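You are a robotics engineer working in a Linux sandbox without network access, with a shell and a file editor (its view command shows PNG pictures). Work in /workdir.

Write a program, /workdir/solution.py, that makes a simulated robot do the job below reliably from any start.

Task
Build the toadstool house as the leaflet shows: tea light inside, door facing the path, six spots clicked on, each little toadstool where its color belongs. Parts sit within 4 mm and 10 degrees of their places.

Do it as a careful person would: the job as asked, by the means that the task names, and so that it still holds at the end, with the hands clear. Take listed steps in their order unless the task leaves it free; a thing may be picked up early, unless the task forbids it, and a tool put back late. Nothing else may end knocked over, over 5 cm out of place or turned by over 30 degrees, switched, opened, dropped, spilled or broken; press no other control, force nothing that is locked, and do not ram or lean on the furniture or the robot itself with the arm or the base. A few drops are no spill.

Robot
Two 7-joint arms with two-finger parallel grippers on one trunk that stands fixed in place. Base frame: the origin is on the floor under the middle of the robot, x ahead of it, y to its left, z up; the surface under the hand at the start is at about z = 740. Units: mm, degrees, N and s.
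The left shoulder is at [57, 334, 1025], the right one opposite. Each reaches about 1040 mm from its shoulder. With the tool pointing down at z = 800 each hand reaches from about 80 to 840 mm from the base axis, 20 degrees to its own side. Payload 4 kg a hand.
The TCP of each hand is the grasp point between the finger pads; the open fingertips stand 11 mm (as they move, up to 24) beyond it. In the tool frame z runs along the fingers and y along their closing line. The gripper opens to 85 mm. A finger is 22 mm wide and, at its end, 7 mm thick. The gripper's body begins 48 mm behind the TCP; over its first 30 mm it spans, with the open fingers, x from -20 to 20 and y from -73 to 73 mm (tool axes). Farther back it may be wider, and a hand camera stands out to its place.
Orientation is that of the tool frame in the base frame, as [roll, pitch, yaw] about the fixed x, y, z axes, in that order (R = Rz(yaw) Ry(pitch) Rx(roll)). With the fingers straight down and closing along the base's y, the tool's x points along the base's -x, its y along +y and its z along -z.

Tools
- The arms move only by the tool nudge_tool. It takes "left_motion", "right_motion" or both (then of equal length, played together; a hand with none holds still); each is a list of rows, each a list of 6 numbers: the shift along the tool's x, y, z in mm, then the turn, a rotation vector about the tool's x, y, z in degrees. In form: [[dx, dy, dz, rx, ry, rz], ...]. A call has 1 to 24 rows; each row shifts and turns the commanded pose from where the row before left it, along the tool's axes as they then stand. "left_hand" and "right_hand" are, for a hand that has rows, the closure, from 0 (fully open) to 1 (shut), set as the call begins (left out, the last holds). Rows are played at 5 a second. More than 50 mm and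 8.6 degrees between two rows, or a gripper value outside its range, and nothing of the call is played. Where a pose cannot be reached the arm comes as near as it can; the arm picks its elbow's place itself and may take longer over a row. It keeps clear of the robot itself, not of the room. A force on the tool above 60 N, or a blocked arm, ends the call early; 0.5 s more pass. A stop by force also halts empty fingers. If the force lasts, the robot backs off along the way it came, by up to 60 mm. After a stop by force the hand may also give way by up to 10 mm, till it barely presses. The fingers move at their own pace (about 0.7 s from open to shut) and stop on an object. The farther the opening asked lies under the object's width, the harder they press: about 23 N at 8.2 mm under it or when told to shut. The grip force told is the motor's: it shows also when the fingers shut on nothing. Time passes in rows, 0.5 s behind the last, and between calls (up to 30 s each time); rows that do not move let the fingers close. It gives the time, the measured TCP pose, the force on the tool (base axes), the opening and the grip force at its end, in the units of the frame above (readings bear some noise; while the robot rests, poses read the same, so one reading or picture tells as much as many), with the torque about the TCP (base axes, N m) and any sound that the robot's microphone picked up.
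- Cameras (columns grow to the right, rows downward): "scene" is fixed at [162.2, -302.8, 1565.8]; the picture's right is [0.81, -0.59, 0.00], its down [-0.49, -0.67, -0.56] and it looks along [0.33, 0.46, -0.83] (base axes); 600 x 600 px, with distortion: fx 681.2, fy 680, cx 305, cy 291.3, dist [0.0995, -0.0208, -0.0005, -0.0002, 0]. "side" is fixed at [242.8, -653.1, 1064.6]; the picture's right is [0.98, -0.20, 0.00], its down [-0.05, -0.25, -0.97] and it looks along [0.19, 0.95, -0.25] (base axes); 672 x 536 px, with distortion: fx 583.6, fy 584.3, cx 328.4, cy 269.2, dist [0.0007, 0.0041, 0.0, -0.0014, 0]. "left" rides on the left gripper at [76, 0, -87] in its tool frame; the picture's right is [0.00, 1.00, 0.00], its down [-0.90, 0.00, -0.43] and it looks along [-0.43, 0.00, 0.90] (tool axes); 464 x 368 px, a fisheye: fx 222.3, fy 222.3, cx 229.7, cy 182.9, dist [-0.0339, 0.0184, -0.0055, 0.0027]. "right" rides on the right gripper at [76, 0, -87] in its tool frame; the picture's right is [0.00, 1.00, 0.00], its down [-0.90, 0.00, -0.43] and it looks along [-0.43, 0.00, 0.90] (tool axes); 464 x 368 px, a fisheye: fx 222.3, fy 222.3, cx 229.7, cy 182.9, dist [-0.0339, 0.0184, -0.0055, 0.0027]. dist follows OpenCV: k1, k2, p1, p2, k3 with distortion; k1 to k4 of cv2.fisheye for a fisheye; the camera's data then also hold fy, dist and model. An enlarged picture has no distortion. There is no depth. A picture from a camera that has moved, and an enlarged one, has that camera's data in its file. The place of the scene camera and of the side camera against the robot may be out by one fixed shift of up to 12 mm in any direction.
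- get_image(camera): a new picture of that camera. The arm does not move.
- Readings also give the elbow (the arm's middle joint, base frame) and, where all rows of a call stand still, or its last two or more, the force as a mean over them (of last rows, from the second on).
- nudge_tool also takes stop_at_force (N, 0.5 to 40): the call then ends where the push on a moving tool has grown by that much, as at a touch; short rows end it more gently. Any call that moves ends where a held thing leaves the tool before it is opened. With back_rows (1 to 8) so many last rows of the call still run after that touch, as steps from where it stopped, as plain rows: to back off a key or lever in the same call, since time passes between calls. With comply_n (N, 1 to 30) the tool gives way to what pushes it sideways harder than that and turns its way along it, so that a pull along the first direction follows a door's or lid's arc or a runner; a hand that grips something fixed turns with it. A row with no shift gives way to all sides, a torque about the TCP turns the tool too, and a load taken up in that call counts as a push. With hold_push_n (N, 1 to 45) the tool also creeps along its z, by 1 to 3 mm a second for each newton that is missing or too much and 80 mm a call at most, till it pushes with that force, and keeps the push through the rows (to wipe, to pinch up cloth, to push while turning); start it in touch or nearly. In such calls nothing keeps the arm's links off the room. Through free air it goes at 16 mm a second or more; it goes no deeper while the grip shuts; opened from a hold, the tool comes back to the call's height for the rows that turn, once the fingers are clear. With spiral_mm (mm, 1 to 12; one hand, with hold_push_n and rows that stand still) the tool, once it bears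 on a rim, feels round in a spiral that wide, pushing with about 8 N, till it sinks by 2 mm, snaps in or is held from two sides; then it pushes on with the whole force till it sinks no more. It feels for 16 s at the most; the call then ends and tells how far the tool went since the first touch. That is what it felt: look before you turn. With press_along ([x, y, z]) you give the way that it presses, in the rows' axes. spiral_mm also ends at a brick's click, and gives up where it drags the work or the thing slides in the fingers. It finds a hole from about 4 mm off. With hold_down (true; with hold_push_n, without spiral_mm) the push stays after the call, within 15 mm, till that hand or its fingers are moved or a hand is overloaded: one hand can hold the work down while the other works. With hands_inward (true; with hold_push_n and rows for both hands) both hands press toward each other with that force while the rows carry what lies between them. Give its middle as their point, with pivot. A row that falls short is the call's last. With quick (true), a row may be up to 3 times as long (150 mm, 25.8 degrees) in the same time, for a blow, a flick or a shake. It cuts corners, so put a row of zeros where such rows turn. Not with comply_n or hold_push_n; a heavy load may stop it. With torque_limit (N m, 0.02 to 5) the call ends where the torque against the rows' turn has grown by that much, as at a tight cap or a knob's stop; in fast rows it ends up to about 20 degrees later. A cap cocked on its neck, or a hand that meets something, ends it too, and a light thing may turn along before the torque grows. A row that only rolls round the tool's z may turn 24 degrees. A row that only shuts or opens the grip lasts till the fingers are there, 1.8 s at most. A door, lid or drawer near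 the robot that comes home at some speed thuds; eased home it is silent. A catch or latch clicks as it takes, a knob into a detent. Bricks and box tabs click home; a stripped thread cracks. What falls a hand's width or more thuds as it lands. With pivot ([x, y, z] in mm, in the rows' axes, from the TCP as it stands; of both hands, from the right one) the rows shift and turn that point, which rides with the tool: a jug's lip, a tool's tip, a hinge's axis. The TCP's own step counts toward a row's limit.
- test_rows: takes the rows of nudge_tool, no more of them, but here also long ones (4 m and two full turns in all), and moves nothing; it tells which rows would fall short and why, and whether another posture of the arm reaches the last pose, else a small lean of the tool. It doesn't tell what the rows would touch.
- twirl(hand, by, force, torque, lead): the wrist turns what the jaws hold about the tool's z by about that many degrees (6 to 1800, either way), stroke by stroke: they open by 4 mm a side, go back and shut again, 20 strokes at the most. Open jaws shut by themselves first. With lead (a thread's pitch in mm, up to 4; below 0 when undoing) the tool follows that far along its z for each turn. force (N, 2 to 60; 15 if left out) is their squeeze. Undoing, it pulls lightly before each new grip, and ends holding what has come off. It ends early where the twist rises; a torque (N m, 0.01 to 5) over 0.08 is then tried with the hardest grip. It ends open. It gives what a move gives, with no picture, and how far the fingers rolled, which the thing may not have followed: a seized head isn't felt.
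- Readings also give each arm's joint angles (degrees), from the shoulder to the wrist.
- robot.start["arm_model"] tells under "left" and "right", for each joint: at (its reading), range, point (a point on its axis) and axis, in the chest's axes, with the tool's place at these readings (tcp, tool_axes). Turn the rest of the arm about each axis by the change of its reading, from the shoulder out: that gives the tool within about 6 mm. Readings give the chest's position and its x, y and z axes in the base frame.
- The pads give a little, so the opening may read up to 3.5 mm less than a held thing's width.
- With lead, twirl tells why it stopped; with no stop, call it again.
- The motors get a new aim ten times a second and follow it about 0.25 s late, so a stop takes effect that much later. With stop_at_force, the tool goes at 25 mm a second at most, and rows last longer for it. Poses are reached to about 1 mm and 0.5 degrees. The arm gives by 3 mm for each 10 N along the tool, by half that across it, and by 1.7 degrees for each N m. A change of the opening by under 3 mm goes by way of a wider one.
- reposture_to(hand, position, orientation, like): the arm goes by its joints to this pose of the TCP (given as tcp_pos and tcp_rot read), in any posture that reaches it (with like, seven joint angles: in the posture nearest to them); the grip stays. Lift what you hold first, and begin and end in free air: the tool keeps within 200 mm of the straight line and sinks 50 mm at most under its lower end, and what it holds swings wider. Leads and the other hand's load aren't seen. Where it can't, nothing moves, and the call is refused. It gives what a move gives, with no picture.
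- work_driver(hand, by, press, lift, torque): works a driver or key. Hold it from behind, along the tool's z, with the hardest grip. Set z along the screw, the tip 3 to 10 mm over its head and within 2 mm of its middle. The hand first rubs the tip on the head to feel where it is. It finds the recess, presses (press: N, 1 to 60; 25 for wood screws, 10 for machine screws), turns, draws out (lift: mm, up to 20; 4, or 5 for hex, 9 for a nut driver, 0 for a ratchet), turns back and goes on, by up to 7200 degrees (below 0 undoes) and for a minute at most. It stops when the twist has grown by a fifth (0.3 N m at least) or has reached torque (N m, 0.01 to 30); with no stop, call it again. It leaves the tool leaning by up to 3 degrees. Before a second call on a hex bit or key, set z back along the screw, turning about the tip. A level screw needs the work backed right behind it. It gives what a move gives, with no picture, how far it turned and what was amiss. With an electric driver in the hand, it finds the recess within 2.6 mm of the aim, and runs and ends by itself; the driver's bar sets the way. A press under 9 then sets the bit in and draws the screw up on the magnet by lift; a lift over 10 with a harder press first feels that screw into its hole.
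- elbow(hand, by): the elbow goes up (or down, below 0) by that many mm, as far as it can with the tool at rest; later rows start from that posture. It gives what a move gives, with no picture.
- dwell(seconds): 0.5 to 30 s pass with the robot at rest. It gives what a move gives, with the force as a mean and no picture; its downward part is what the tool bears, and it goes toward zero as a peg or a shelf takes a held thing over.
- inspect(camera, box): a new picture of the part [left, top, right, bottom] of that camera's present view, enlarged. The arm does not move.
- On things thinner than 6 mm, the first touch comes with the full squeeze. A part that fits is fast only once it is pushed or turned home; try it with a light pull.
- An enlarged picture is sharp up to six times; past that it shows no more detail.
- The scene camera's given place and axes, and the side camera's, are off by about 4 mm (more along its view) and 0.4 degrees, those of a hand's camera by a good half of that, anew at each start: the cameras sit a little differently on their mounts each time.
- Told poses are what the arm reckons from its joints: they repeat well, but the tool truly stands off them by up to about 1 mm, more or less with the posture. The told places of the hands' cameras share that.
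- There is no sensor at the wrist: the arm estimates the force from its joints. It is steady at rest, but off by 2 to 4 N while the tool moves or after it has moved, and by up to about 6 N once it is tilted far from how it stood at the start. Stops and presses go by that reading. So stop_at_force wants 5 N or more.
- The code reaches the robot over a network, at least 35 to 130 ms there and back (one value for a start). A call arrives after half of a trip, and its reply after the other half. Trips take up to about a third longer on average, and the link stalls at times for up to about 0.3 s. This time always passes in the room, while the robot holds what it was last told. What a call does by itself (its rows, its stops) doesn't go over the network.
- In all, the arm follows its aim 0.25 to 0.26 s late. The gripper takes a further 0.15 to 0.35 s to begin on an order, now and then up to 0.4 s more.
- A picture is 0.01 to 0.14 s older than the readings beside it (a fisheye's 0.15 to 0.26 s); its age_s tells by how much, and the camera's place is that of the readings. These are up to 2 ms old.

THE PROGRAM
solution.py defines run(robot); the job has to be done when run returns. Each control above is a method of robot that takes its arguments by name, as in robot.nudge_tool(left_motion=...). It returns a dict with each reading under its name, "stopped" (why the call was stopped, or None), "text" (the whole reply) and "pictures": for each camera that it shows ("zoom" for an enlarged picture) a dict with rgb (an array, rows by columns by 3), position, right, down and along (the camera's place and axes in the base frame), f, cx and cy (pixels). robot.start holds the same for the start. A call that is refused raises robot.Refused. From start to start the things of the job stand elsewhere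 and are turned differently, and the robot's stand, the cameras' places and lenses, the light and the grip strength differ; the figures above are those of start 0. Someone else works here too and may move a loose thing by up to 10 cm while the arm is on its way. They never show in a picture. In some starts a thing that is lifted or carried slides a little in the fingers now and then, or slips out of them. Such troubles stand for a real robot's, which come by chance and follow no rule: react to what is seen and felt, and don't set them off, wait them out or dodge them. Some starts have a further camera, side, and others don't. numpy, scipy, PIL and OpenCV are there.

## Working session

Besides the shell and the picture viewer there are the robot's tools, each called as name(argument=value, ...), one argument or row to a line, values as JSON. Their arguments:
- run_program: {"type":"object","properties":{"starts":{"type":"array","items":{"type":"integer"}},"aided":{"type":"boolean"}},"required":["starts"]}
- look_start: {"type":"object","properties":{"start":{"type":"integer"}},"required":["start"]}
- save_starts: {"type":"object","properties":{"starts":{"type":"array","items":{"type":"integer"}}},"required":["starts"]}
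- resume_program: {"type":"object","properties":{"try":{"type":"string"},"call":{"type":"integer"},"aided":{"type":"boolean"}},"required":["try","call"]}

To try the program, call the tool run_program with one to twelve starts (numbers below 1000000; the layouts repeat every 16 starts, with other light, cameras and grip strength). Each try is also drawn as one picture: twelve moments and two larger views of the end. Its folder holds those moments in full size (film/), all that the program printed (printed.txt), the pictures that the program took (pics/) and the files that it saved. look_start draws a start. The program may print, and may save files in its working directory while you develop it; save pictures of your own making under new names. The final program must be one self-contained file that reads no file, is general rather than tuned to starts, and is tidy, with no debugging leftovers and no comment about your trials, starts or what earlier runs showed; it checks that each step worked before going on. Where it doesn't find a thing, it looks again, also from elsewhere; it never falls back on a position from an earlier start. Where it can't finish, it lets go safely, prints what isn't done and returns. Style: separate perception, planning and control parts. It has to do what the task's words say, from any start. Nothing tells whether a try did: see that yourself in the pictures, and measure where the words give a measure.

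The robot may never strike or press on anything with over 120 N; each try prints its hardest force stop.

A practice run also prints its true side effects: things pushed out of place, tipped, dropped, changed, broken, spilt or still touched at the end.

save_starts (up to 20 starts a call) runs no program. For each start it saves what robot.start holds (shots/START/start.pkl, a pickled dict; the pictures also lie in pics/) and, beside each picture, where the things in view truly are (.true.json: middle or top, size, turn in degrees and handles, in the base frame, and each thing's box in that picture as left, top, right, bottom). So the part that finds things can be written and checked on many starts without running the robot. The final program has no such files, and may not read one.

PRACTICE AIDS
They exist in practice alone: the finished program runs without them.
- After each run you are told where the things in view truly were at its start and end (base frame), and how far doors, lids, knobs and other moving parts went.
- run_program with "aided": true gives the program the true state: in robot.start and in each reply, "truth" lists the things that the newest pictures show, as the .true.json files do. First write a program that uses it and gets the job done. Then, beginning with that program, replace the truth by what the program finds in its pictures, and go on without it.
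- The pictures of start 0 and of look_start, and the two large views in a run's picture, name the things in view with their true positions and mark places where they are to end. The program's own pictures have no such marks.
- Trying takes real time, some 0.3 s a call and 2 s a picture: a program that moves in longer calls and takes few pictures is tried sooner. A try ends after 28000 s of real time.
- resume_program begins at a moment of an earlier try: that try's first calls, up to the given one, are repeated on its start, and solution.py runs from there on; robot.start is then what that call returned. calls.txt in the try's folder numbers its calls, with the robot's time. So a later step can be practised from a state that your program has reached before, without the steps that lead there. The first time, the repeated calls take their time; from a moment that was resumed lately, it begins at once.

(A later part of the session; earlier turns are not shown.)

```bash
cd /workdir; OMP_NUM_THREADS=1 python3 exp/fits.py 014_start21 39 41 43 62; cat src/d_search.py
```

```text
# =============================================================================
# Perception: finding the things and keeping track of them
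# =============================================================================

FIELD = np.array([[200, -460], [940, 680]])     # the corners of what is searched and mapped
MAP_STEP = 2.0
LEVELS = (4, 12, 20, 28, 36, 44, 52)            # the heights at which clutter is looked for
FOUND, CERTAIN = 0.58, 0.7                      # qualities from which a sighting counts, and needs no closer look


@dataclass(eq=False)
class Thing:
    kind: Kind
    frame: np.ndarray
    rest: int = 0               # how it lies, as an index into kind.rests
    quality: float = 1.0
    built: bool = False         # it is the base or has its place on it
    examined: bool = False      # it has been seen from close by and from all sides

    @property
    def body(self):
        return self.kind.shape, self.frame

    @property
    def middle(self):
        return apply(self.frame, self.kind.shape.middle)


def standing_pose(shape, rotation, xy, floor, yaw):
    """The pose of a model that touches the floor when so turned, with its middle over xy."""
    tilted = pose(rotation)
    middle = apply(tilted, shape.middle)
    return flat_pose(*xy, floor, yaw) @ shifted(tilted, [-middle[0], -middle[1], -shape.lowest(tilted)])


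def resting_pose(kind, rest, xy, floor, yaw):
    return standing_pose(kind.shape, turn(kind.rests[rest]), xy, floor, yaw)


def rest_of(kind, frame):
    """Which of its ways to lie is nearest to this pose."""
    up = frame[2, :3]
    if kind.symmetry == ROUND:
        up = np.array([0, np.hypot(*up[:2]), up[2]])
    elif kind.symmetry == 2:
        up = np.abs(up)
    return int(np.argmin([angle_between(turn(rest)[2], up) for rest in kind.rests]))


def distinct_yaws(kind, rest):
    lean, step = kind.rests[rest], 15 if kind.shape.radius < 100 else 5
    if not any(lean):
        return np.arange(0, 360 / kind.symmetry, step)
    return np.arange(0, 360, 72 if lean[0] > 150 else step)


def field_grid(step, height):
    xs, ys = np.arange(*FIELD[:, 0], step), np.arange(*FIELD[:, 1], step)
    return np.stack(np.broadcast_arrays(xs[:, None], ys[None, :], float(height)), -1)


def mosaic(view, layer, grid):
    """A layer of the picture read out at the grid's points; 0 where the picture ends."""
    return cv2.remap(layer.astype(np.float32), view.project(grid).astype(np.float32), None, cv2.INTER_NEAREST)


def views_of(views, point, margin=0.0):
    """The four views at most that have a point nearest to their middle."""
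    views = [view for view in views if view.inside(view.project(point), -margin)]
    return sorted(views, key=lambda view: np.abs(view.project(point) - view.size / 2).max())[:4]


def colour_match(view, shape, frame, shifts, others):
    """For each shift the model's area that has its colour less what hasn't; and its area in view.

    Upright faces take on the colour of the ground, so they count for less.
    """
    points, areas, colours = shape.patches
    points, areas = apply(frame, points), areas @ frame[:3, :3].T
    areas = np.sum(areas * unit(view.eye - points), 1) * (0.25 + 0.75 * unit(areas)[:, 2].clip(0))
    seen = (areas > 0) & view.inside(view.project(points))
    seen[seen] = ~hidden(view.eye, points[seen], [*view.screens, (shape, frame), *others], 0.05)
    pixels = np.clip(np.round(view.project(points[seen] + shifts[:, None])), 0, view.size - 1).astype(int)
    evidence = view.evidence[np.searchsorted(COLOURS, colours[seen]), pixels[..., 1], pixels[..., 0]]
    return evidence @ areas[seen], areas[seen].sum()


def quality_of(views, shape, fit, others):
    """From 0 to 1: the colours match, the edges are there and, in some view, nothing else adjoins."""
    matched = area = alone = 0
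    body = [(shape, fit.frame)]
    for view in views:
        match, seen = colour_match(view, shape, fit.frame, np.zeros((1, 3)), others)
        matched, area = matched + match[0], area + seen
        ring = view.outline_mask(body, 5) & ~view.outline_mask(body, 2) & ~view.outline_mask(view.screens, 1)
        whole = view.inside(view.project(apply(fit.frame, shape.corners))).mean()
        if ring.any() and (whole > 0.9 or shape.radius > 60):
            known = view.outline_mask([other for other in others if other[0].radius < 100], 1.5)
            alone = max(alone, np.mean((view.shows(GROUNDS) | known)[ring]))
    colour = (1 + matched / max(area, 1)) / 2
    return colour * np.sqrt(fit.support) * np.interp(alone, (0.5, 0.95), (0.55, 1)) * min(fit.samples / 30, 1)


def ranked(views, sightings, others):
    """Sightings of one kind from best to worst; of rivals for one place, that which explains more edges leads."""
    def merit(thing):
        if np.linalg.norm(thing.middle - best.middle) > 0.5 * best.kind.shape.radius or thing.quality < best.quality - 0.2:
            return 0, thing.quality
        length = sum(len(edge_samples(view, *thing.body, others, 3000)[0]) for view in views)
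        return 1, thing.quality * length ** 0.25 * (1.03 if lean_of(thing.frame) < 1 else 1)

    best = max(sightings, key=lambda thing: thing.quality, default=None)
    return sorted(sightings, key=merit, reverse=True)


SIGHT_LINES = directions(150)


@functools.lru_cache(None)
def areas_in_sight(shape):
    """For each sight line and each patch of a model, the area that shows of it."""
    points, areas, _ = shape.patches
    return np.array([(areas @ line).clip(0) * ~hidden(shape.middle + 400 * line, points, [(shape, pose())], 0.05)
                     for line in SIGHT_LINES])


def fresh_evidence(view, colour, others):
    """A picture's evidence for a colour, less what known things of a like colour account for."""
    def alike(solid):
        return solid.colour not in GROUNDS and np.hypot(*np.subtract(TINTS[solid.colour][0], TINTS[colour][0])[:2]) < 0.3

    solids = [solid.moved(frame) for shape, frame in others for solid in shape.solids if alike(solid)]
    known = view.outline_mask([(Shape(solids), pose())], 0.7) if solids else False
    layer = view.evidence[COLOURS.index(colour)].astype(np.float32)
    return np.where(known, np.minimum(layer, 0), layer) * ~view.outline_mask(view.screens, 1)


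def open_to_view(view, height, others):
    """The pixels in which no known thing screens what lies at that height."""
    pixels = np.stack(np.meshgrid(*[(np.arange(40) + 0.5) * side / 40 for side in view.size]), -1).reshape(-1, 2)
    rays = np.c_[(pixels - view.centre) / view.f, np.ones(len(pixels))] @ view.camera[:3, :3].T
    free = ~hidden(view.eye, view.eye + rays * (height - view.eye[2]) / np.minimum(rays[:, 2:], -0.1), others)
    return cv2.resize(free.reshape(40, 40).astype(np.float32), tuple(map(int, view.size)))


def poses_by_colour(views, kind, middle, others, count):
    """The poses about a place, of any lean, in which a part best covers the pixels of its colours."""
    shape, rng = kind.shape, np.random.default_rng(0)
    points, _, colours = (column[::3] for column in shape.patches)
    palette, which = np.unique(colours, return_inverse=True)
    layers = [np.pad(np.array([fresh_evidence(view, colour, others) for colour in palette])
                     * open_to_view(view, middle[2] + 0.3 * shape.radius, others), ((0, 0), (1, 1), (1, 1)))
              for view in views]

    def scores(rotations, places):
        placed = (points - shape.middle) @ np.swapaxes(rotations, 1, 2) + places[:, None]
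        total = 0
        for view, layer in zip(views, layers):
            areas = areas_in_sight(shape)[np.argmax(unit(view.eye - middle) @ rotations @ SIGHT_LINES.T, 1), ::3]
            pixels = np.clip(view.project(placed) + 1.5, 0, view.size + 1).astype(int)
            total = total + np.sum(areas * layer[which, pixels[..., 1], pixels[..., 0]], 1)
        return total

    def improve(rotations, places, tries, mm, degrees):
        merits = scores(rotations, places)
        for _ in range(tries):
            turned = Rotation.from_rotvec(rng.normal(0, degrees, places.shape), degrees=True).as_matrix() @ rotations
            moved = places + rng.normal(0, mm, places.shape)
            new = scores(turned, moved)
            better = new > merits
            rotations[better], places[better], merits[better] = turned[better], moved[better], new[better]
        order = np.argsort(-merits)
        return rotations[order], places[order]

    spins = np.arange(0, 360 / kind.symmetry, 30)
    rotations = np.array([turn_onto(Z, up) @ turn(Z * spin) for up in directions(max(60, 400 // len(spins)))
                          for spin in spins])
    rotations, places = improve(rotations, np.tile(middle, (len(rotations), 1)), 20, 0.14 * shape.radius, 4)
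    rotations, places = improve(rotations[:200], places[:200], 50, 0.05 * shape.radius, 6)
    rotations, places = improve(rotations[:120], places[:120], 50, 0.02 * shape.radius, 2.5)
    frames = []
    for rotation, place in zip(rotations, places):
        frame = pose(rotation, place - rotation @ shape.middle)
        if len(frames) < count and all(turn_apart(kind, frame, other) > 18 for other in frames):
            frames.append(frame)
    return frames


def reorientations(thing):
    """Other poses about the same middle that colours hardly tell from a part's present one."""
    if thing.kind.symmetry == ROUND:
        rotations = [turn_onto(Z, up) for up in directions(50)]
    else:
        rotations = [turn(180 * axis) for axis in (X, Y, Z)] + [turn(Z * spin) for spin in (60, -60, 120, -120)]
    middle = thing.kind.shape.middle
    return [thing.frame @ pose(rotation, middle - rotation @ middle) for rotation in rotations]


def turn_apart(kind, a, b):
    """By how many degrees two poses of a part differ, as far as that makes a difference."""
    spin = 0 if kind.symmetry == ROUND else wrap(yaw_of(inverse(a) @ b), 360 / kind.symmetry)
    return np.hypot(angle_between(a[:3, 2], b[:3, 2]), spin)


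def sits_at(kind, frame, seat):
    shift = apply(frame, kind.shape.middle) - apply(seat, kind.shape.middle)
    return np.linalg.norm(shift) < 3.2 and turn_apart(kind, frame, seat) < (20 if kind is SPOT else 7)


class World:
    """What is known of the table and the things on it."""

    def __init__(self, table_height):
        self.table = table_height
        self.edge = -np.inf     # the x of the table's near edge
        self.things = []
        self.lost_at = {}       # for kinds of parts: where one last slipped out of the fingers
        self.clutter = np.zeros(field_grid(MAP_STEP, 0).shape[:2])      # heights of what is not of the kit

    def of(self, kind):
        return [thing for thing in self.things if thing.kind is kind]

    def loose(self, kind):
        return [thing for thing in self.of(kind) if not thing.built]

    def bodies(self, near=None, reach=130, without=None):
        return [thing.body for thing in self.things if thing is not without and (
            near is None or np.linalg.norm(thing.middle[:2] - near[:2]) < reach + thing.kind.shape.radius)]

    def move(self, thing, frame):
        """Corrects the pose of a built thing: what is on it goes along, and what is under it shifts too."""
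        built = [other for other in self.things if other.built]
        shift, change = frame[:3, 3] - thing.frame[:3, 3], frame @ inverse(thing.frame)
        for k, other in enumerate(built):
            other.frame = change @ other.frame if k >= built.index(thing) else shifted(other.frame, shift)

    def floor(self, xy):
        """The height of what a loose part would lie on at these places."""
        heights = np.full(np.shape(xy)[:-1], float(self.table))
        for kind, top in ((RACK, RACK_TOP), (BASE, LAWN)):
            for thing in self.of(kind):
                local = (xy - thing.frame[:2, 3]) @ thing.frame[:2, :2]
                heights[np.all(np.abs(local) < kind.shape.corners.max(0)[:2], axis=-1)] = thing.frame[2, 3] + top
        return heights

    def identify(self, views, kind, xy, reach, without=None):
        """The likeliest pose of such a thing with its middle within reach of xy."""
        centre = np.array([*xy, self.table + kind.shape.middle[2]])
        views = views_of(views, centre, 0.3 * kind.shape.radius)
        if not views:
            return Thing(kind, pose(at=centre), quality=0)
        others = self.bodies(centre, 80, without)
        steps = np.linspace(-reach, reach, 13)
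        shifts = np.array([(dx, dy, 0) for dx in steps for dy in steps])
        floors = self.floor(xy + shifts[:, :2]) if kind in PARTS else np.full(len(shifts), self.table)
        guesses = []
        for floor, rest in itertools.product(set(floors), range(len(kind.rests))):
            allowed = shifts[floors == floor]
            frames = [resting_pose(kind, rest, xy, floor, yaw) for yaw in distinct_yaws(kind, rest)]
            scores = np.array([sum(colour_match(view, kind.shape, frame, allowed, others)[0] for view in views)
                               for frame in frames])
            best = scores.max(1)
            peaks = np.flatnonzero((best >= np.roll(best, 1)) & (best >= np.roll(best, -1)) | (len(best) < 6))
            guesses += [(best[k], Thing(kind, shifted(frames[k], allowed[scores[k].argmax()]), rest))
                        for k in peaks[np.argsort(-best[peaks])][:5 if len(best) < 6 else max(3, 6 // len(kind.rests))]]
        least = max(0.55 * max(score for score, _ in guesses), 0.02 * kind.shape.radius ** 2)
        sightings = [self.refined(views, thing, (0.6 + reach / 12, min(6, 300 / kind.shape.radius)), others)
                     for score, thing in guesses if score > least]
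        sightings = [self.refined(views, thing, (1, 4), others) for thing in ranked(views, sightings, others)[:3]]
        return ranked(views, sightings, others)[0] if sightings else Thing(kind, pose(at=centre), quality=0)

    @staticmethod
    def refined(views, thing, doubt, others):
        """A resting thing fitted to the edges, given the doubt of its place and its yaw."""
        fit = fit_edges(views, thing.kind.shape, thing.frame, (doubt[0], doubt[0], 0.3, 0.05, 0.05, doubt[1]),
                        pose(at=thing.middle), others)
        return Thing(thing.kind, fit.frame, thing.rest, quality_of(views, thing.kind.shape, fit, others))

    def recognise(self, views, kind, xy, reach, without=None):
        """The likeliest pose of such a part within reach of xy, however it lies and on whatever."""
        others, radius = self.bodies(xy, reach + 70, without), kind.shape.radius
        steps, heights = np.arange(-reach, reach + 1, 3.0), np.arange(3, 135, 3.0)
        grid = np.stack(np.meshgrid(xy[0] + steps, xy[1] + steps, self.table + heights, indexing="ij"), -1)
        votes = sum(mosaic(view, np.max([fresh_evidence(view, colour, others) for colour in kind.marks], 0) > 0,
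                           grid.reshape(len(steps), -1, 3)) for view in views).reshape(grid.shape[:3])
        response = ndimage.gaussian_filter(votes ** 2, 0.13 * radius, mode="constant") * (1 - heights / 400)
        peaks = (response == ndimage.maximum_filter(response, int(radius / 2))) & (response > 0.25 * response.max() + 0.1)
        flat, free = [Thing(kind, flat_pose(*xy), quality=0)], []
        for middle in grid[peaks][np.argsort(-response[peaks])[:3]]:
            flat.append(self.identify(views, kind, middle[:2], 4 + 0.3 * radius, without))
            free += [self.freely_refined(views, kind, frame, (1.5, 5), others)
                     for frame in poses_by_colour(views, kind, middle, others, 6)]
        best = max(flat + free, key=lambda thing: thing.quality)
        if best.quality > 0.35:
            free += [self.freely_refined(views, kind, frame, (1.5, 8), others) for frame in reorientations(best)]
        for doubt, count in (((1.5, 5), 5), ((0.7, 2), 3)):
            free = [self.freely_refined(views, kind, thing.frame, doubt, others)
                    for thing in ranked(views, free, others)[:count]]
        best = ranked(views, flat + free, others)[0]
        return next((thing for thing in flat if thing.quality > best.quality - 0.03 and thing.rest == best.rest), best)

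    @staticmethod
    def freely_refined(views, kind, frame, doubt, others):
        fit = fit_edges(views, kind.shape, frame, np.repeat(doubt, 3), pose(at=apply(frame, kind.shape.middle)), others)
        return Thing(kind, fit.frame, rest_of(kind, fit.frame), quality_of(views, kind.shape, fit, others))

    def over_floor(self, view, points):
        """Which points the camera sees against the floor, past the table's edge."""
        way = (view.eye[2] - self.table) / (view.eye[2] - points[..., 2])
        return view.eye[0] + way * (points[..., 0] - view.eye[0]) < self.edge

    def carve(self, views):
        """Lowers the clutter where a picture shows bare table, a known thing or the floor through it."""
        in_sight = [~view.outline_mask(view.screens) for view in views]
        clear = [seen & (ndimage.binary_opening(view.shows(["table"])) | view.outline_mask(self.bodies(), 3.5))
                 for view, seen in zip(views, in_sight)]
        heights = np.zeros(self.clutter.shape)
        for level in LEVELS:
            carved, grid = self.clutter < level, field_grid(MAP_STEP, self.table + level)
            for view, seen, bare in zip(views, in_sight, clear):
                carved |= (mosaic(view, bare, grid) > 0) | (mosaic(view, seen, grid) > 0) & self.over_floor(view, grid)
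            heights[ndimage.binary_opening(~carved, np.ones((2, 2)))] = level + 6
        self.clutter = np.where(heights > LEVELS[-1], self.clutter, np.minimum(heights, self.clutter))

    def map_clutter(self, views):
        """Maps anew how high it may be wherever the pictures show neither bare table nor a known thing."""
        ground = field_grid(MAP_STEP, self.table)
        xs = ground[:, 0, 0]
        in_sight = [~view.outline_mask(view.screens) for view in views]
        bare = sum(mosaic(view, seen & ndimage.binary_opening(view.shows(GROUNDS[:1])), ground)
                   for view, seen in zip(views, in_sight)) > 0
        self.edge = xs[np.argmax(bare.mean(1) > 0.25)] + 4
        self.clutter = np.full(bare.shape, LEVELS[-1] + 6.0)
        self.carve(views)
        heights, behind = self.clutter, np.zeros(bare.shape[1])
        for row, tall, x in zip(heights, ndimage.binary_closing(heights > LEVELS[-1], np.ones((7, 7))), xs):
            behind = (behind + MAP_STEP) * tall * (x > 680)         # the leaflet rises away from the robot
            row[tall] = 58 + np.minimum(1.8 * behind[tall], 280)
        unseen = sum(mosaic(view, seen, ground) for view, seen in zip(views, in_sight)) == 0
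        heights[unseen] = np.maximum(heights[unseen], 220)
        heights[xs < self.edge] = -1

    def seeds(self, views, kind, count):
        """Places where the pictures show the kind's colours and nothing else accounts for them."""
        size = min(np.ptp(kind.shape.corners, axis=0)[:2].max(), 160) / MAP_STEP
        grid = field_grid(MAP_STEP, 0.7 * kind.shape.corners[:, 2].max())
        grid[..., 2] += self.floor(grid[..., :2])
        parts = [(STONEWORK, thing.frame) if thing.kind is BASE else thing.body
                 for thing in self.things if thing.kind is not RACK]
        votes = seen = 0
        for view in views:
            in_sight = ~view.outline_mask(view.screens)
            marked = mosaic(view, view.shows(kind.marks) & in_sight & ~view.outline_mask(parts, 1.5), grid) > 0
            marked &= ~self.over_floor(view, grid)
            votes = votes + (ndimage.binary_fill_holes(marked) if kind is WALL else marked)
            seen = seen + mosaic(view, in_sight, grid)
        votes = votes / np.maximum(seen, 1)
        response = ndimage.gaussian_filter(votes, 0.3 * size) - ndimage.gaussian_filter(votes, 0.6 * size)
        peaks = (response == ndimage.maximum_filter(response, int(size))) & (response > 0.02)
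        if kind in PARTS:
            bulky = max(62, kind.shape.radius + 25) / MAP_STEP
            core = ndimage.distance_transform_edt(self.clutter != 0) > bulky
            peaks &= (self.clutter >= 0) & (ndimage.distance_transform_edt(~core) > bulky + 1)
        return grid[peaks][np.argsort(-response[peaks])[:count], :2]

    def search(self, views, kind, least):
        """Adds the missing things of this kind that the pictures show well enough.

        Returns the other places that may hold one, the likeliest first.
        """
        if not self.missing(kind):
            return []
        seeds = self.seeds(views, kind, 2 * self.missing(kind) + (10 if kind in PARTS else 2))
        sightings = [self.identify(views, kind, xy, 6 + 0.2 * kind.shape.radius) for xy in seeds]
        for thing in sorted(sightings, key=lambda thing: -thing.quality):
            if thing.quality > least and self.missing(kind) and self.is_new(thing):
                self.things.append(thing)
        merits = [max(thing.quality, 0.3) - 0.04 * rank for rank, thing in enumerate(sightings)]
        return [sightings[k].middle[:2] for k in np.argsort(merits)[::-1] if self.is_new(sightings[k])]

    def missing(self, kind):
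        return kind.count - len(self.of(kind))

    def is_new(self, thing):
        return all(np.linalg.norm(thing.middle - other.middle) > 12 for other in self.things if other.kind in PARTS)


def visible_gap(view, shape, a, b):
    """By how many mm two poses of a model differ in the picture."""
    first, second = (view.project(apply(frame, shape.corners)) for frame in (a, b))
    return np.linalg.norm(first - second, axis=1).max() / view.scale(a[:3, 3])


def fit_held(view, kind, frame, pivot):
    """The pose of a part between the pads, where it may have slid or turned about the pivot."""
    def fitted(start, spread):
        return fit_edges([view], kind.shape, start, spread, pose(view.hand[:3, :3], apply(start, pivot)))

    give = min(2, 0.003 * kind.shape.radius ** 2)
    steady = fitted(frame, (0.8, 0.2, 0.4, give / 2, give, 0.5))
    if steady.support > 0.8:
        return steady
    axes, roll = view.hand[:3, :3], 5 if kind.symmetry == ROUND else 1
    rolls = (0, 12, -12, 24, -24, 36, -36) if kind.symmetry == ROUND else (0,)
    pitches = (0, 14, -14, 28, -28) if steady.support < 0.68 else (0,)
    shifts = [(0, 0, 0), (0, 0, 5), (0, 0, 10)] + ([(6, 0, 3), (-6, 0, 3)] if steady.support < 0.68 else [])
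    starts = [shifted(turned_about(frame, axes @ (a, b, 0), apply(frame, pivot)), axes @ shift)
              for a, b, shift in itertools.product(rolls, pitches, shifts)]
    fits = sorted((fitted(start, (2.5, 0.5, 2.5, roll, 5, 0.7)) for start in starts), key=lambda fit: -fit.support)
    for spread in ((1.5, 0.4, 2, 0.6 * roll, 3, 0.5), (0.8, 0.2, 1, 1, 2, 0.5)):
        fits = [fitted(fit.frame, spread) for fit in fits[:4]]
    slid = max(fits, key=lambda fit: fit.support)
    differs = visible_gap(view, kind.shape, slid.frame, steady.frame) > 1.5
    return slid if differs and slid.support > steady.support + 0.08 else steady
```

View /tmp/o.png

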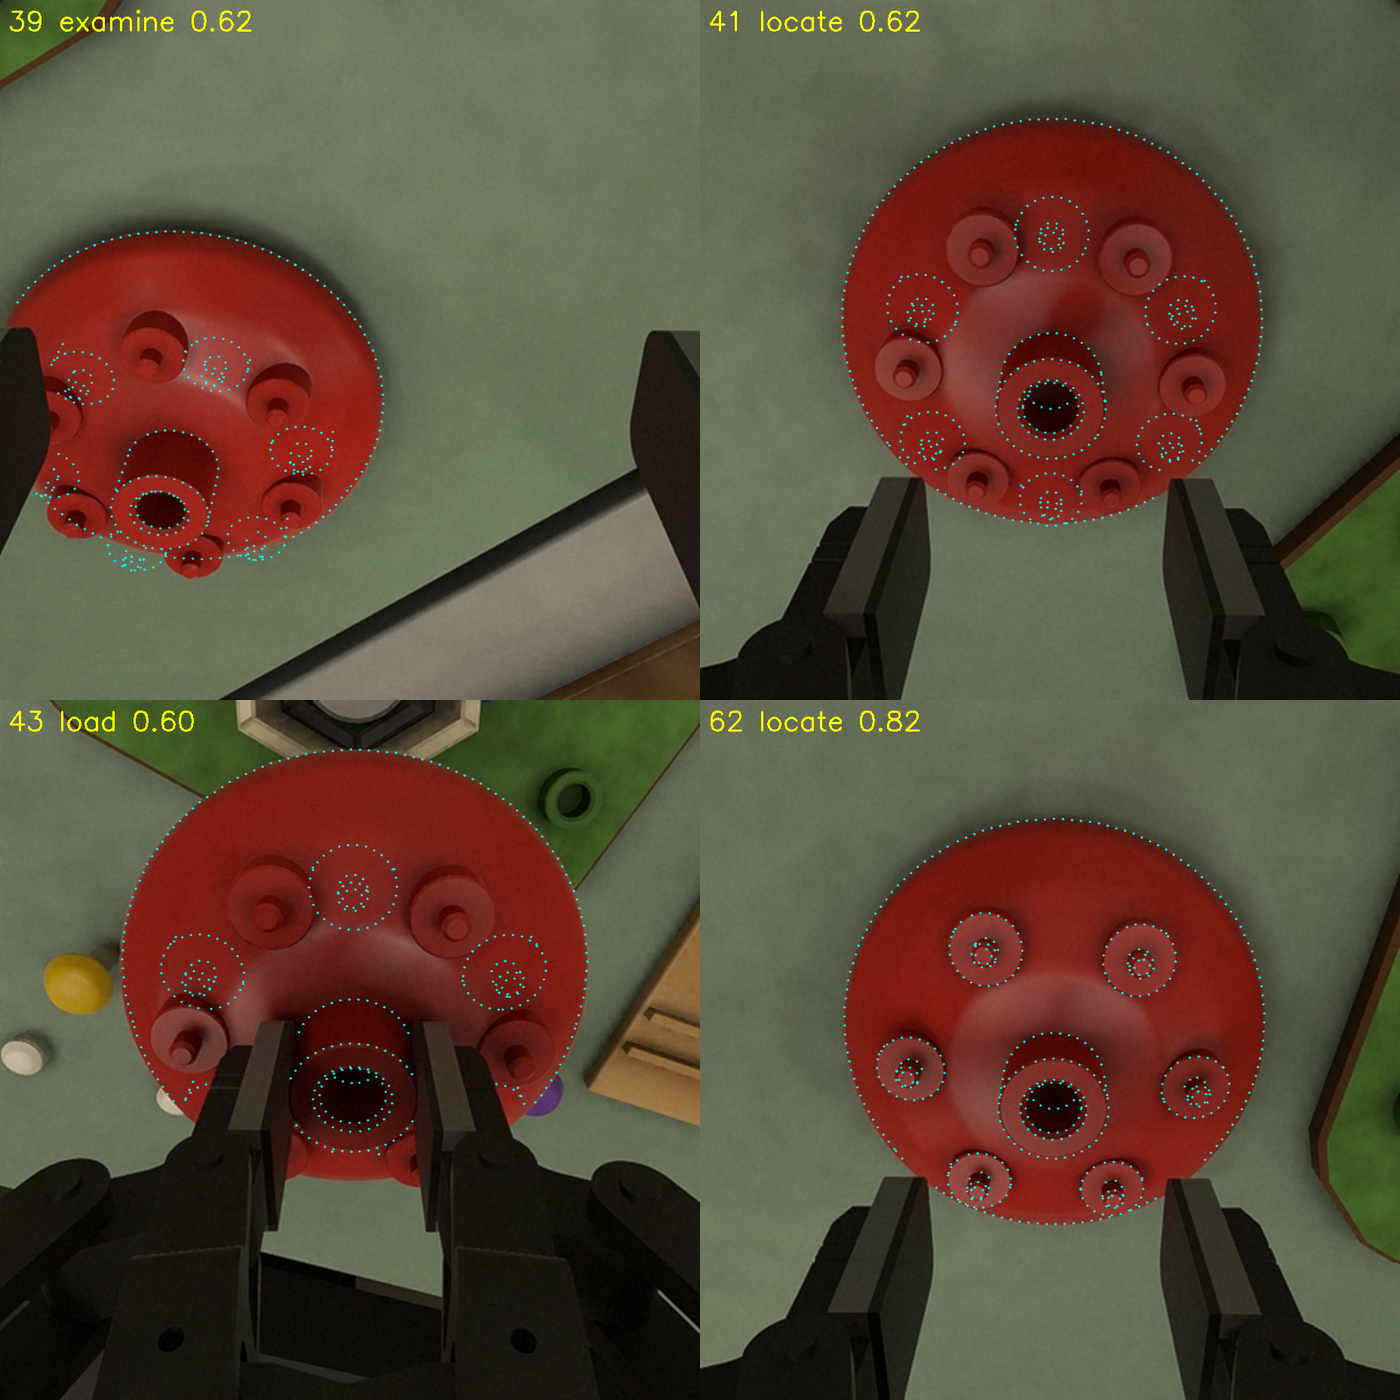

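```bash
cd /workdir; awk '/STEP 9 spot/,/STEP 12/' runs/014_start31/log.txt | grep -E "fit|take|SET|PRESS|STEP|heard" | cut -c1-170 | head -90; OMP_NUM_THREADS=1 python3 exp/fits.py 014_start31 68 72 74 76 77 79 81 86 92
```

```text
1536 c515 STEP 9 spot
1589 c530    fit68 examine spot [526.27  27.2 ] 20 q 0.88 rest 0 [525.23  27.56 750.25] lean 12 9s
1589 c530    fit69 locate spot True q 0.88 rest 0 [525.23  27.56 750.25] [ 0.97 -1.03 -7.3 ] 177.5
1601 c533    fit70 locate spot True q 0.97 rest 0 [524.96  27.42 750.14] [-0.27 -0.14 -0.1 ] 0.0
1601 c534 take spot left cost 5 (w19 g0 tilt 12/0 open 16/6) to [460. -20. 740.]
1608 c538 SETDOWN True
1614 c540    fit71 load spot sup 0.69 n 201 [-0.19  0.07 -0.13] [-0.04 -0.13  0.  ]
1657 c556    fit72 examine spot [460. -20.] 20 q 0.96 rest 0 [458.99 -23.43 750.28] lean 13 7s
1657 c556    fit73 locate spot True q 0.96 rest 0 [458.99 -23.43 750.28] [-0.32 -2.3   4.43] 143.2
1673 c560    fit74 locate spot True q 0.99 rest 0 [459.4  -23.2  750.17] [ 0.42  0.22 -0.11] 0.0
1674 c561 take spot left cost 20 (w19 g0 tilt 13/0 open 16/6) to [678.18 130.59 845.1 ]
1687 c567    fit75 anchor roof sup 0.89 n 151 [ 0.76  0.15 -0.02] [0.01 0.01 0.51]
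1688 c568    fit76 load spot sup 0.82 n 203 [ 0.64  0.39 -0.1 ] [-0.05 -0.08  0.  ]
1691 c570    fit77 load spot sup 0.81 n 203 [ 0.63  0.38 -0.06] [-0.04 -0.08 -0.01]
1692 c571    fit78 anchor roof sup 0.94 n 133 [0.23 0.03 0.03] [ 0.02 -0.   -0.03]
1701 c575    PRESS False [-0.93  0.68 10.06] 
1703 c576    fit79 load spot sup 0.97 n 195 [-2.8   0.48  3.41] [ 0.56  4.19 -0.45]
1709 c578    fit80 load spot sup 0.95 n 195 [ 0.05  0.06 -0.13] [-0.01 -0.06  0.  ]
1710 c579    fit81 anchor roof sup 0.90 n 137 [-1.01  0.68  0.2 ] [ 0.03  0.05 -0.03]
1720 c583    PRESS False [ 0.19 -0.22 11.27] 
1722 c584    fit82 load spot sup 0.79 n 195 [ 0.4   0.03 -0.74] [-0.01 -0.44 -0.01]
1725 c585    fit83 anchor roof sup 0.93 n 139 [ 0.55 -0.06 -0.11] [ 0.   -0.02 -0.03]
1736 c589    PRESS False [ 0.63 -0.26 10.32] 
1738 c590    fit84 load spot sup 0.80 n 195 [ 0.41  0.03 -0.76] [-0.   -0.44 -0.  ]
1740 c591    fit85 anchor roof sup 0.95 n 135 [-0.18  0.19 -0.17] [-0.    0.02 -0.03]
1753 c595    PRESS False [-1.16  0.42 10.9 ] 
1760 c596    fit86 load spot sup 0.52 n 196 [ 0.31 -0.02 -0.56] [ 0.01 -0.29 -0.01]
1766 c597    fit87 anchor roof sup 0.91 n 127 [-0.94  0.1   0.14] [0.   0.04 0.04]
1779 c601    PRESS False [ 0.39  0.27 10.92] 
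1787 c602    fit88 load spot sup 0.54 n 196 [ 0.33 -0.02 -0.61] [ 0.01 -0.31 -0.01]
1794 c603    fit89 anchor roof sup 0.91 n 135 [ 0.65 -0.47 -0.16] [-0.02 -0.02 -0.09]
1807 c607    PRESS False [-0.54 -0.19 10.76] 
1813 c608    fit90 load spot sup 0.52 n 196 [ 0.32 -0.03 -0.56] [ 0.01 -0.28 -0.01]
1820 c609    fit91 anchor roof sup 0.93 n 132 [-0.73 -0.19  0.15] [-0.01  0.04  0.08]
1832 c613    PRESS False [ 0.29  0.14 10.91] 
1832 c613 SETDOWN False
1845 c615    fit92 load spot sup 0.93 n 172 [ 3.74 -0.26 -3.93] [  3.75 -36.26   2.83]
1855 c617    fit93 load spot sup 0.87 n 173 [-0.04 -0.02  0.21] [-0.01 -0.05 -0.02]
1895 c633    fit94 examine spot [460. -20.] 20 q 0.86 rest 2 [458.08 -24.93 745.54] lean 168 7s
1896 c633    fit95 locate spot True q 0.86 rest 2 [458.08 -24.93 745.54] [-2.96 -4.24 11.41] 174.4
1906 c636    fit96 locate spot True q 0.77 rest 2 [458.03 -25.07 745.53] [-0.05 -0.14 -0.01] 0.0
1908 c637 take spot right cost 67 (w19 g18 tilt 63/15 open 16/6) to [465.2  -97.   749.62]
1915 c641 SETDOWN True
1930 c643    fit97 load spot sup 0.73 n 387 [-0.26  0.09  0.35] [10.99 -0.25 -0.17]
1940 c645    fit98 load spot sup 0.75 n 388 [ 0.03  0.02 -0.04] [-0.   -0.01 -0.1 ]
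1959 c652    fit99 locate spot True q 0.99 rest 0 [ 661.35 -250.92  746.01] [-0.09 -0.37 -0.11] 0.6
1964 c653 take spot right cost 131 (w19 g38 tilt 10/10 open 5/5) to [ 440. -180.  740.]
1970 c657 SETDOWN True
1978 c659    fit100 load spot sup 0.97 n 206 [-0.33 -0.01  0.03] [-0.01  0.16 -0.  ]
1997 c667    fit101 locate spot True q 0.99 rest 0 [ 440.95 -179.08  746.02] [0.95 0.92 0.02] 0.2
1998 c668 take spot left cost 17 (w19 g0 tilt 0/0 open 16/6) to [677.43 131.05 845.1 ]
2016 c675    fit102 anchor roof sup 0.89 n 158 [ 0.6  -1.55 -0.11] [ 0.01  0.01 -0.97]
2018 c676    fit103 load spot sup 0.87 n 225 [-0.64  0.4  -0.38] [-0.   -0.05  0.  ]
2021 c678    fit104 load spot sup 0.86 n 226 [-0.62  0.42 -0.38] [ 0.01  0.01 -0.01]
2022 c679    fit105 anchor roof sup 0.94 n 131 [-0.24  0.1   0.09] [ 0.01  0.02 -0.04]
2027 c681    l 7 {'stop_at_force': 8.0} [677.  129.6 870.5] w 18.8 F [1.  1.2 7.1] heard: snap chain [-0.2 -1.2  3.9] [-0.4 -0.1 -0.4]
2027 c681    PRESS True [ 0.3  -0.1   0.22] snap
2033 c684    fit106 seated spot sup 0.98 n 249 [-0.04 -0.08 -0.25] [ 0.22 -0.35  0.06]
2033 c684 STEP 10 spot
2071 c696    fit107 examine spot [440. -80.] 20 q 0.83 rest 1 [441.51 -79.33 749.22] lean 90 6s
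2072 c696    fit108 locate spot True q 0.83 rest 1 [441.51 -79.33 749.22] [ 1.49  0.71 -0.4 ] 15.0
2083 c699 take spot left cost 87 (w19 g11 tilt 60/30 open 16/5) to [657.85 160.81 845.1 ]
2109 c706    fit109 anchor roof sup 0.87 n 185 [0.43 1.43 0.01] [-0.01  0.   -0.39]
2111 c707    fit110 load spot sup 0.90 n 197 [ 0.65  0.39 -0.13] [ 0.11 -0.18 -0.43]
2115 c709    fit111 load spot sup 0.86 n 198 [ 0.67  0.38 -0.19] [ 0.11 -0.24 -0.41]
2116 c710    fit112 anchor roof sup 0.80 n 183 [ 0.35  0.26 -0.42] [ 0.01 -0.02 -0.04]
2122 c712    l 7 {'stop_at_force': 8.0} [661.9 176.5 866.9] w 18.8 F [1.1 0.8 8.9] heard: snap chain [-0.3 -2.3  3.7] [-0.6 -0.  -0.3]
2122 c712    PRESS True [ 0.33 -0.57  0.48] snap
2128 c715    fit113 seated spot sup 0.98 n 252 [ 0.17 -0.47  0.52] [ 0.1   0.15 -0.06]
2128 c715 STEP 11 spot
2155 c719    fit114 locate spot True q 0.84 rest 2 [588.66 136.67 758.26] [-0.63 -0.7  -0.13] 0.3
2161 c720 take spot right cost 93 (w20 g56 tilt 58/58 open 16/16) to RESCUE
2169 c724 SETDOWN False
2186 c727    fit115 load spot sup 0.63 n 435 [-0.58 -0.17  1.48] [ 8.57  2.79 -0.39]
2203 c729    fit116 load spot sup 0.64 n 436 [ 0.03 -0.01 -0.04] [-0.02 -0.18 -0.07]
2224 c736    fit117 locate spot True q 1.00 rest 2 [441.05 139.11 745.87] [ 1.05 -0.89 -0.01] 0.0
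2228 c737 take spot right cost 75 (w19 g18 tilt 65/15 open 9/6) to [465.8  -18.45 749.62]
2235 c741 SETDOWN True
2249 c743    fit118 load spot sup 0.76 n 389 [0.02 0.15 0.68] [31.27  1.04 -4.8 ]
2262 c745    fit119 load spot sup 0.77 n 389 [-0.  0.  0.] [-0.    0.03 -0.01]
2313 c762    fit120 examine spot [ 440. -100.] 20 q 0.88 rest 1 [441.44 -99.72 749.34] lean 88 5s
2313 c762    fit121 locate spot True q 0.88 rest 1 [441.44 -99.72 749.34] [ 1.44  0.27 -0.5 ] 25.1
2322 c765 take spot left cost 96 (w19 g11 tilt 58/30 open 9/5) to [621.67 161.13 845.1 ]
2343 c772    fit122 anchor roof sup 0.89 n 147 [-0.79  0.81 -0.1 ] [-0.01 -0.    0.03]
2345 c773    fit123 load spot sup 0.76 n 199 [ 0.71  0.41 -0.02] [ 0.01 -0.36 -0.06]
2349 c775    fit124 load spot sup 0.80 n 198 [ 0.77  0.4  -0.13] [ 0.02 -0.47 -0.07]
2351 c776    fit125 anchor roof sup 0.81 n 146 [ 0.34  0.17 -0.06] [0.01 0.01 0.01]
2355 c778    l 7 {'stop_at_force': 8.0} [613.3 174.  867.3] w 18.8 F [0.5 0.2 0.5] stopped: stopped in row 7 (left hand): TOUCH heard: snap chain [0. 0. 0.] [-0.  0.  0.]
2355 c778    PRESS True [ 0.28 -0.4   0.5 ] snap
2360 c781    fit126 seated spot sup 0.99 n 250 [ 0.02 -0.58  0.48] [-0.    0.13 -0.14]
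```

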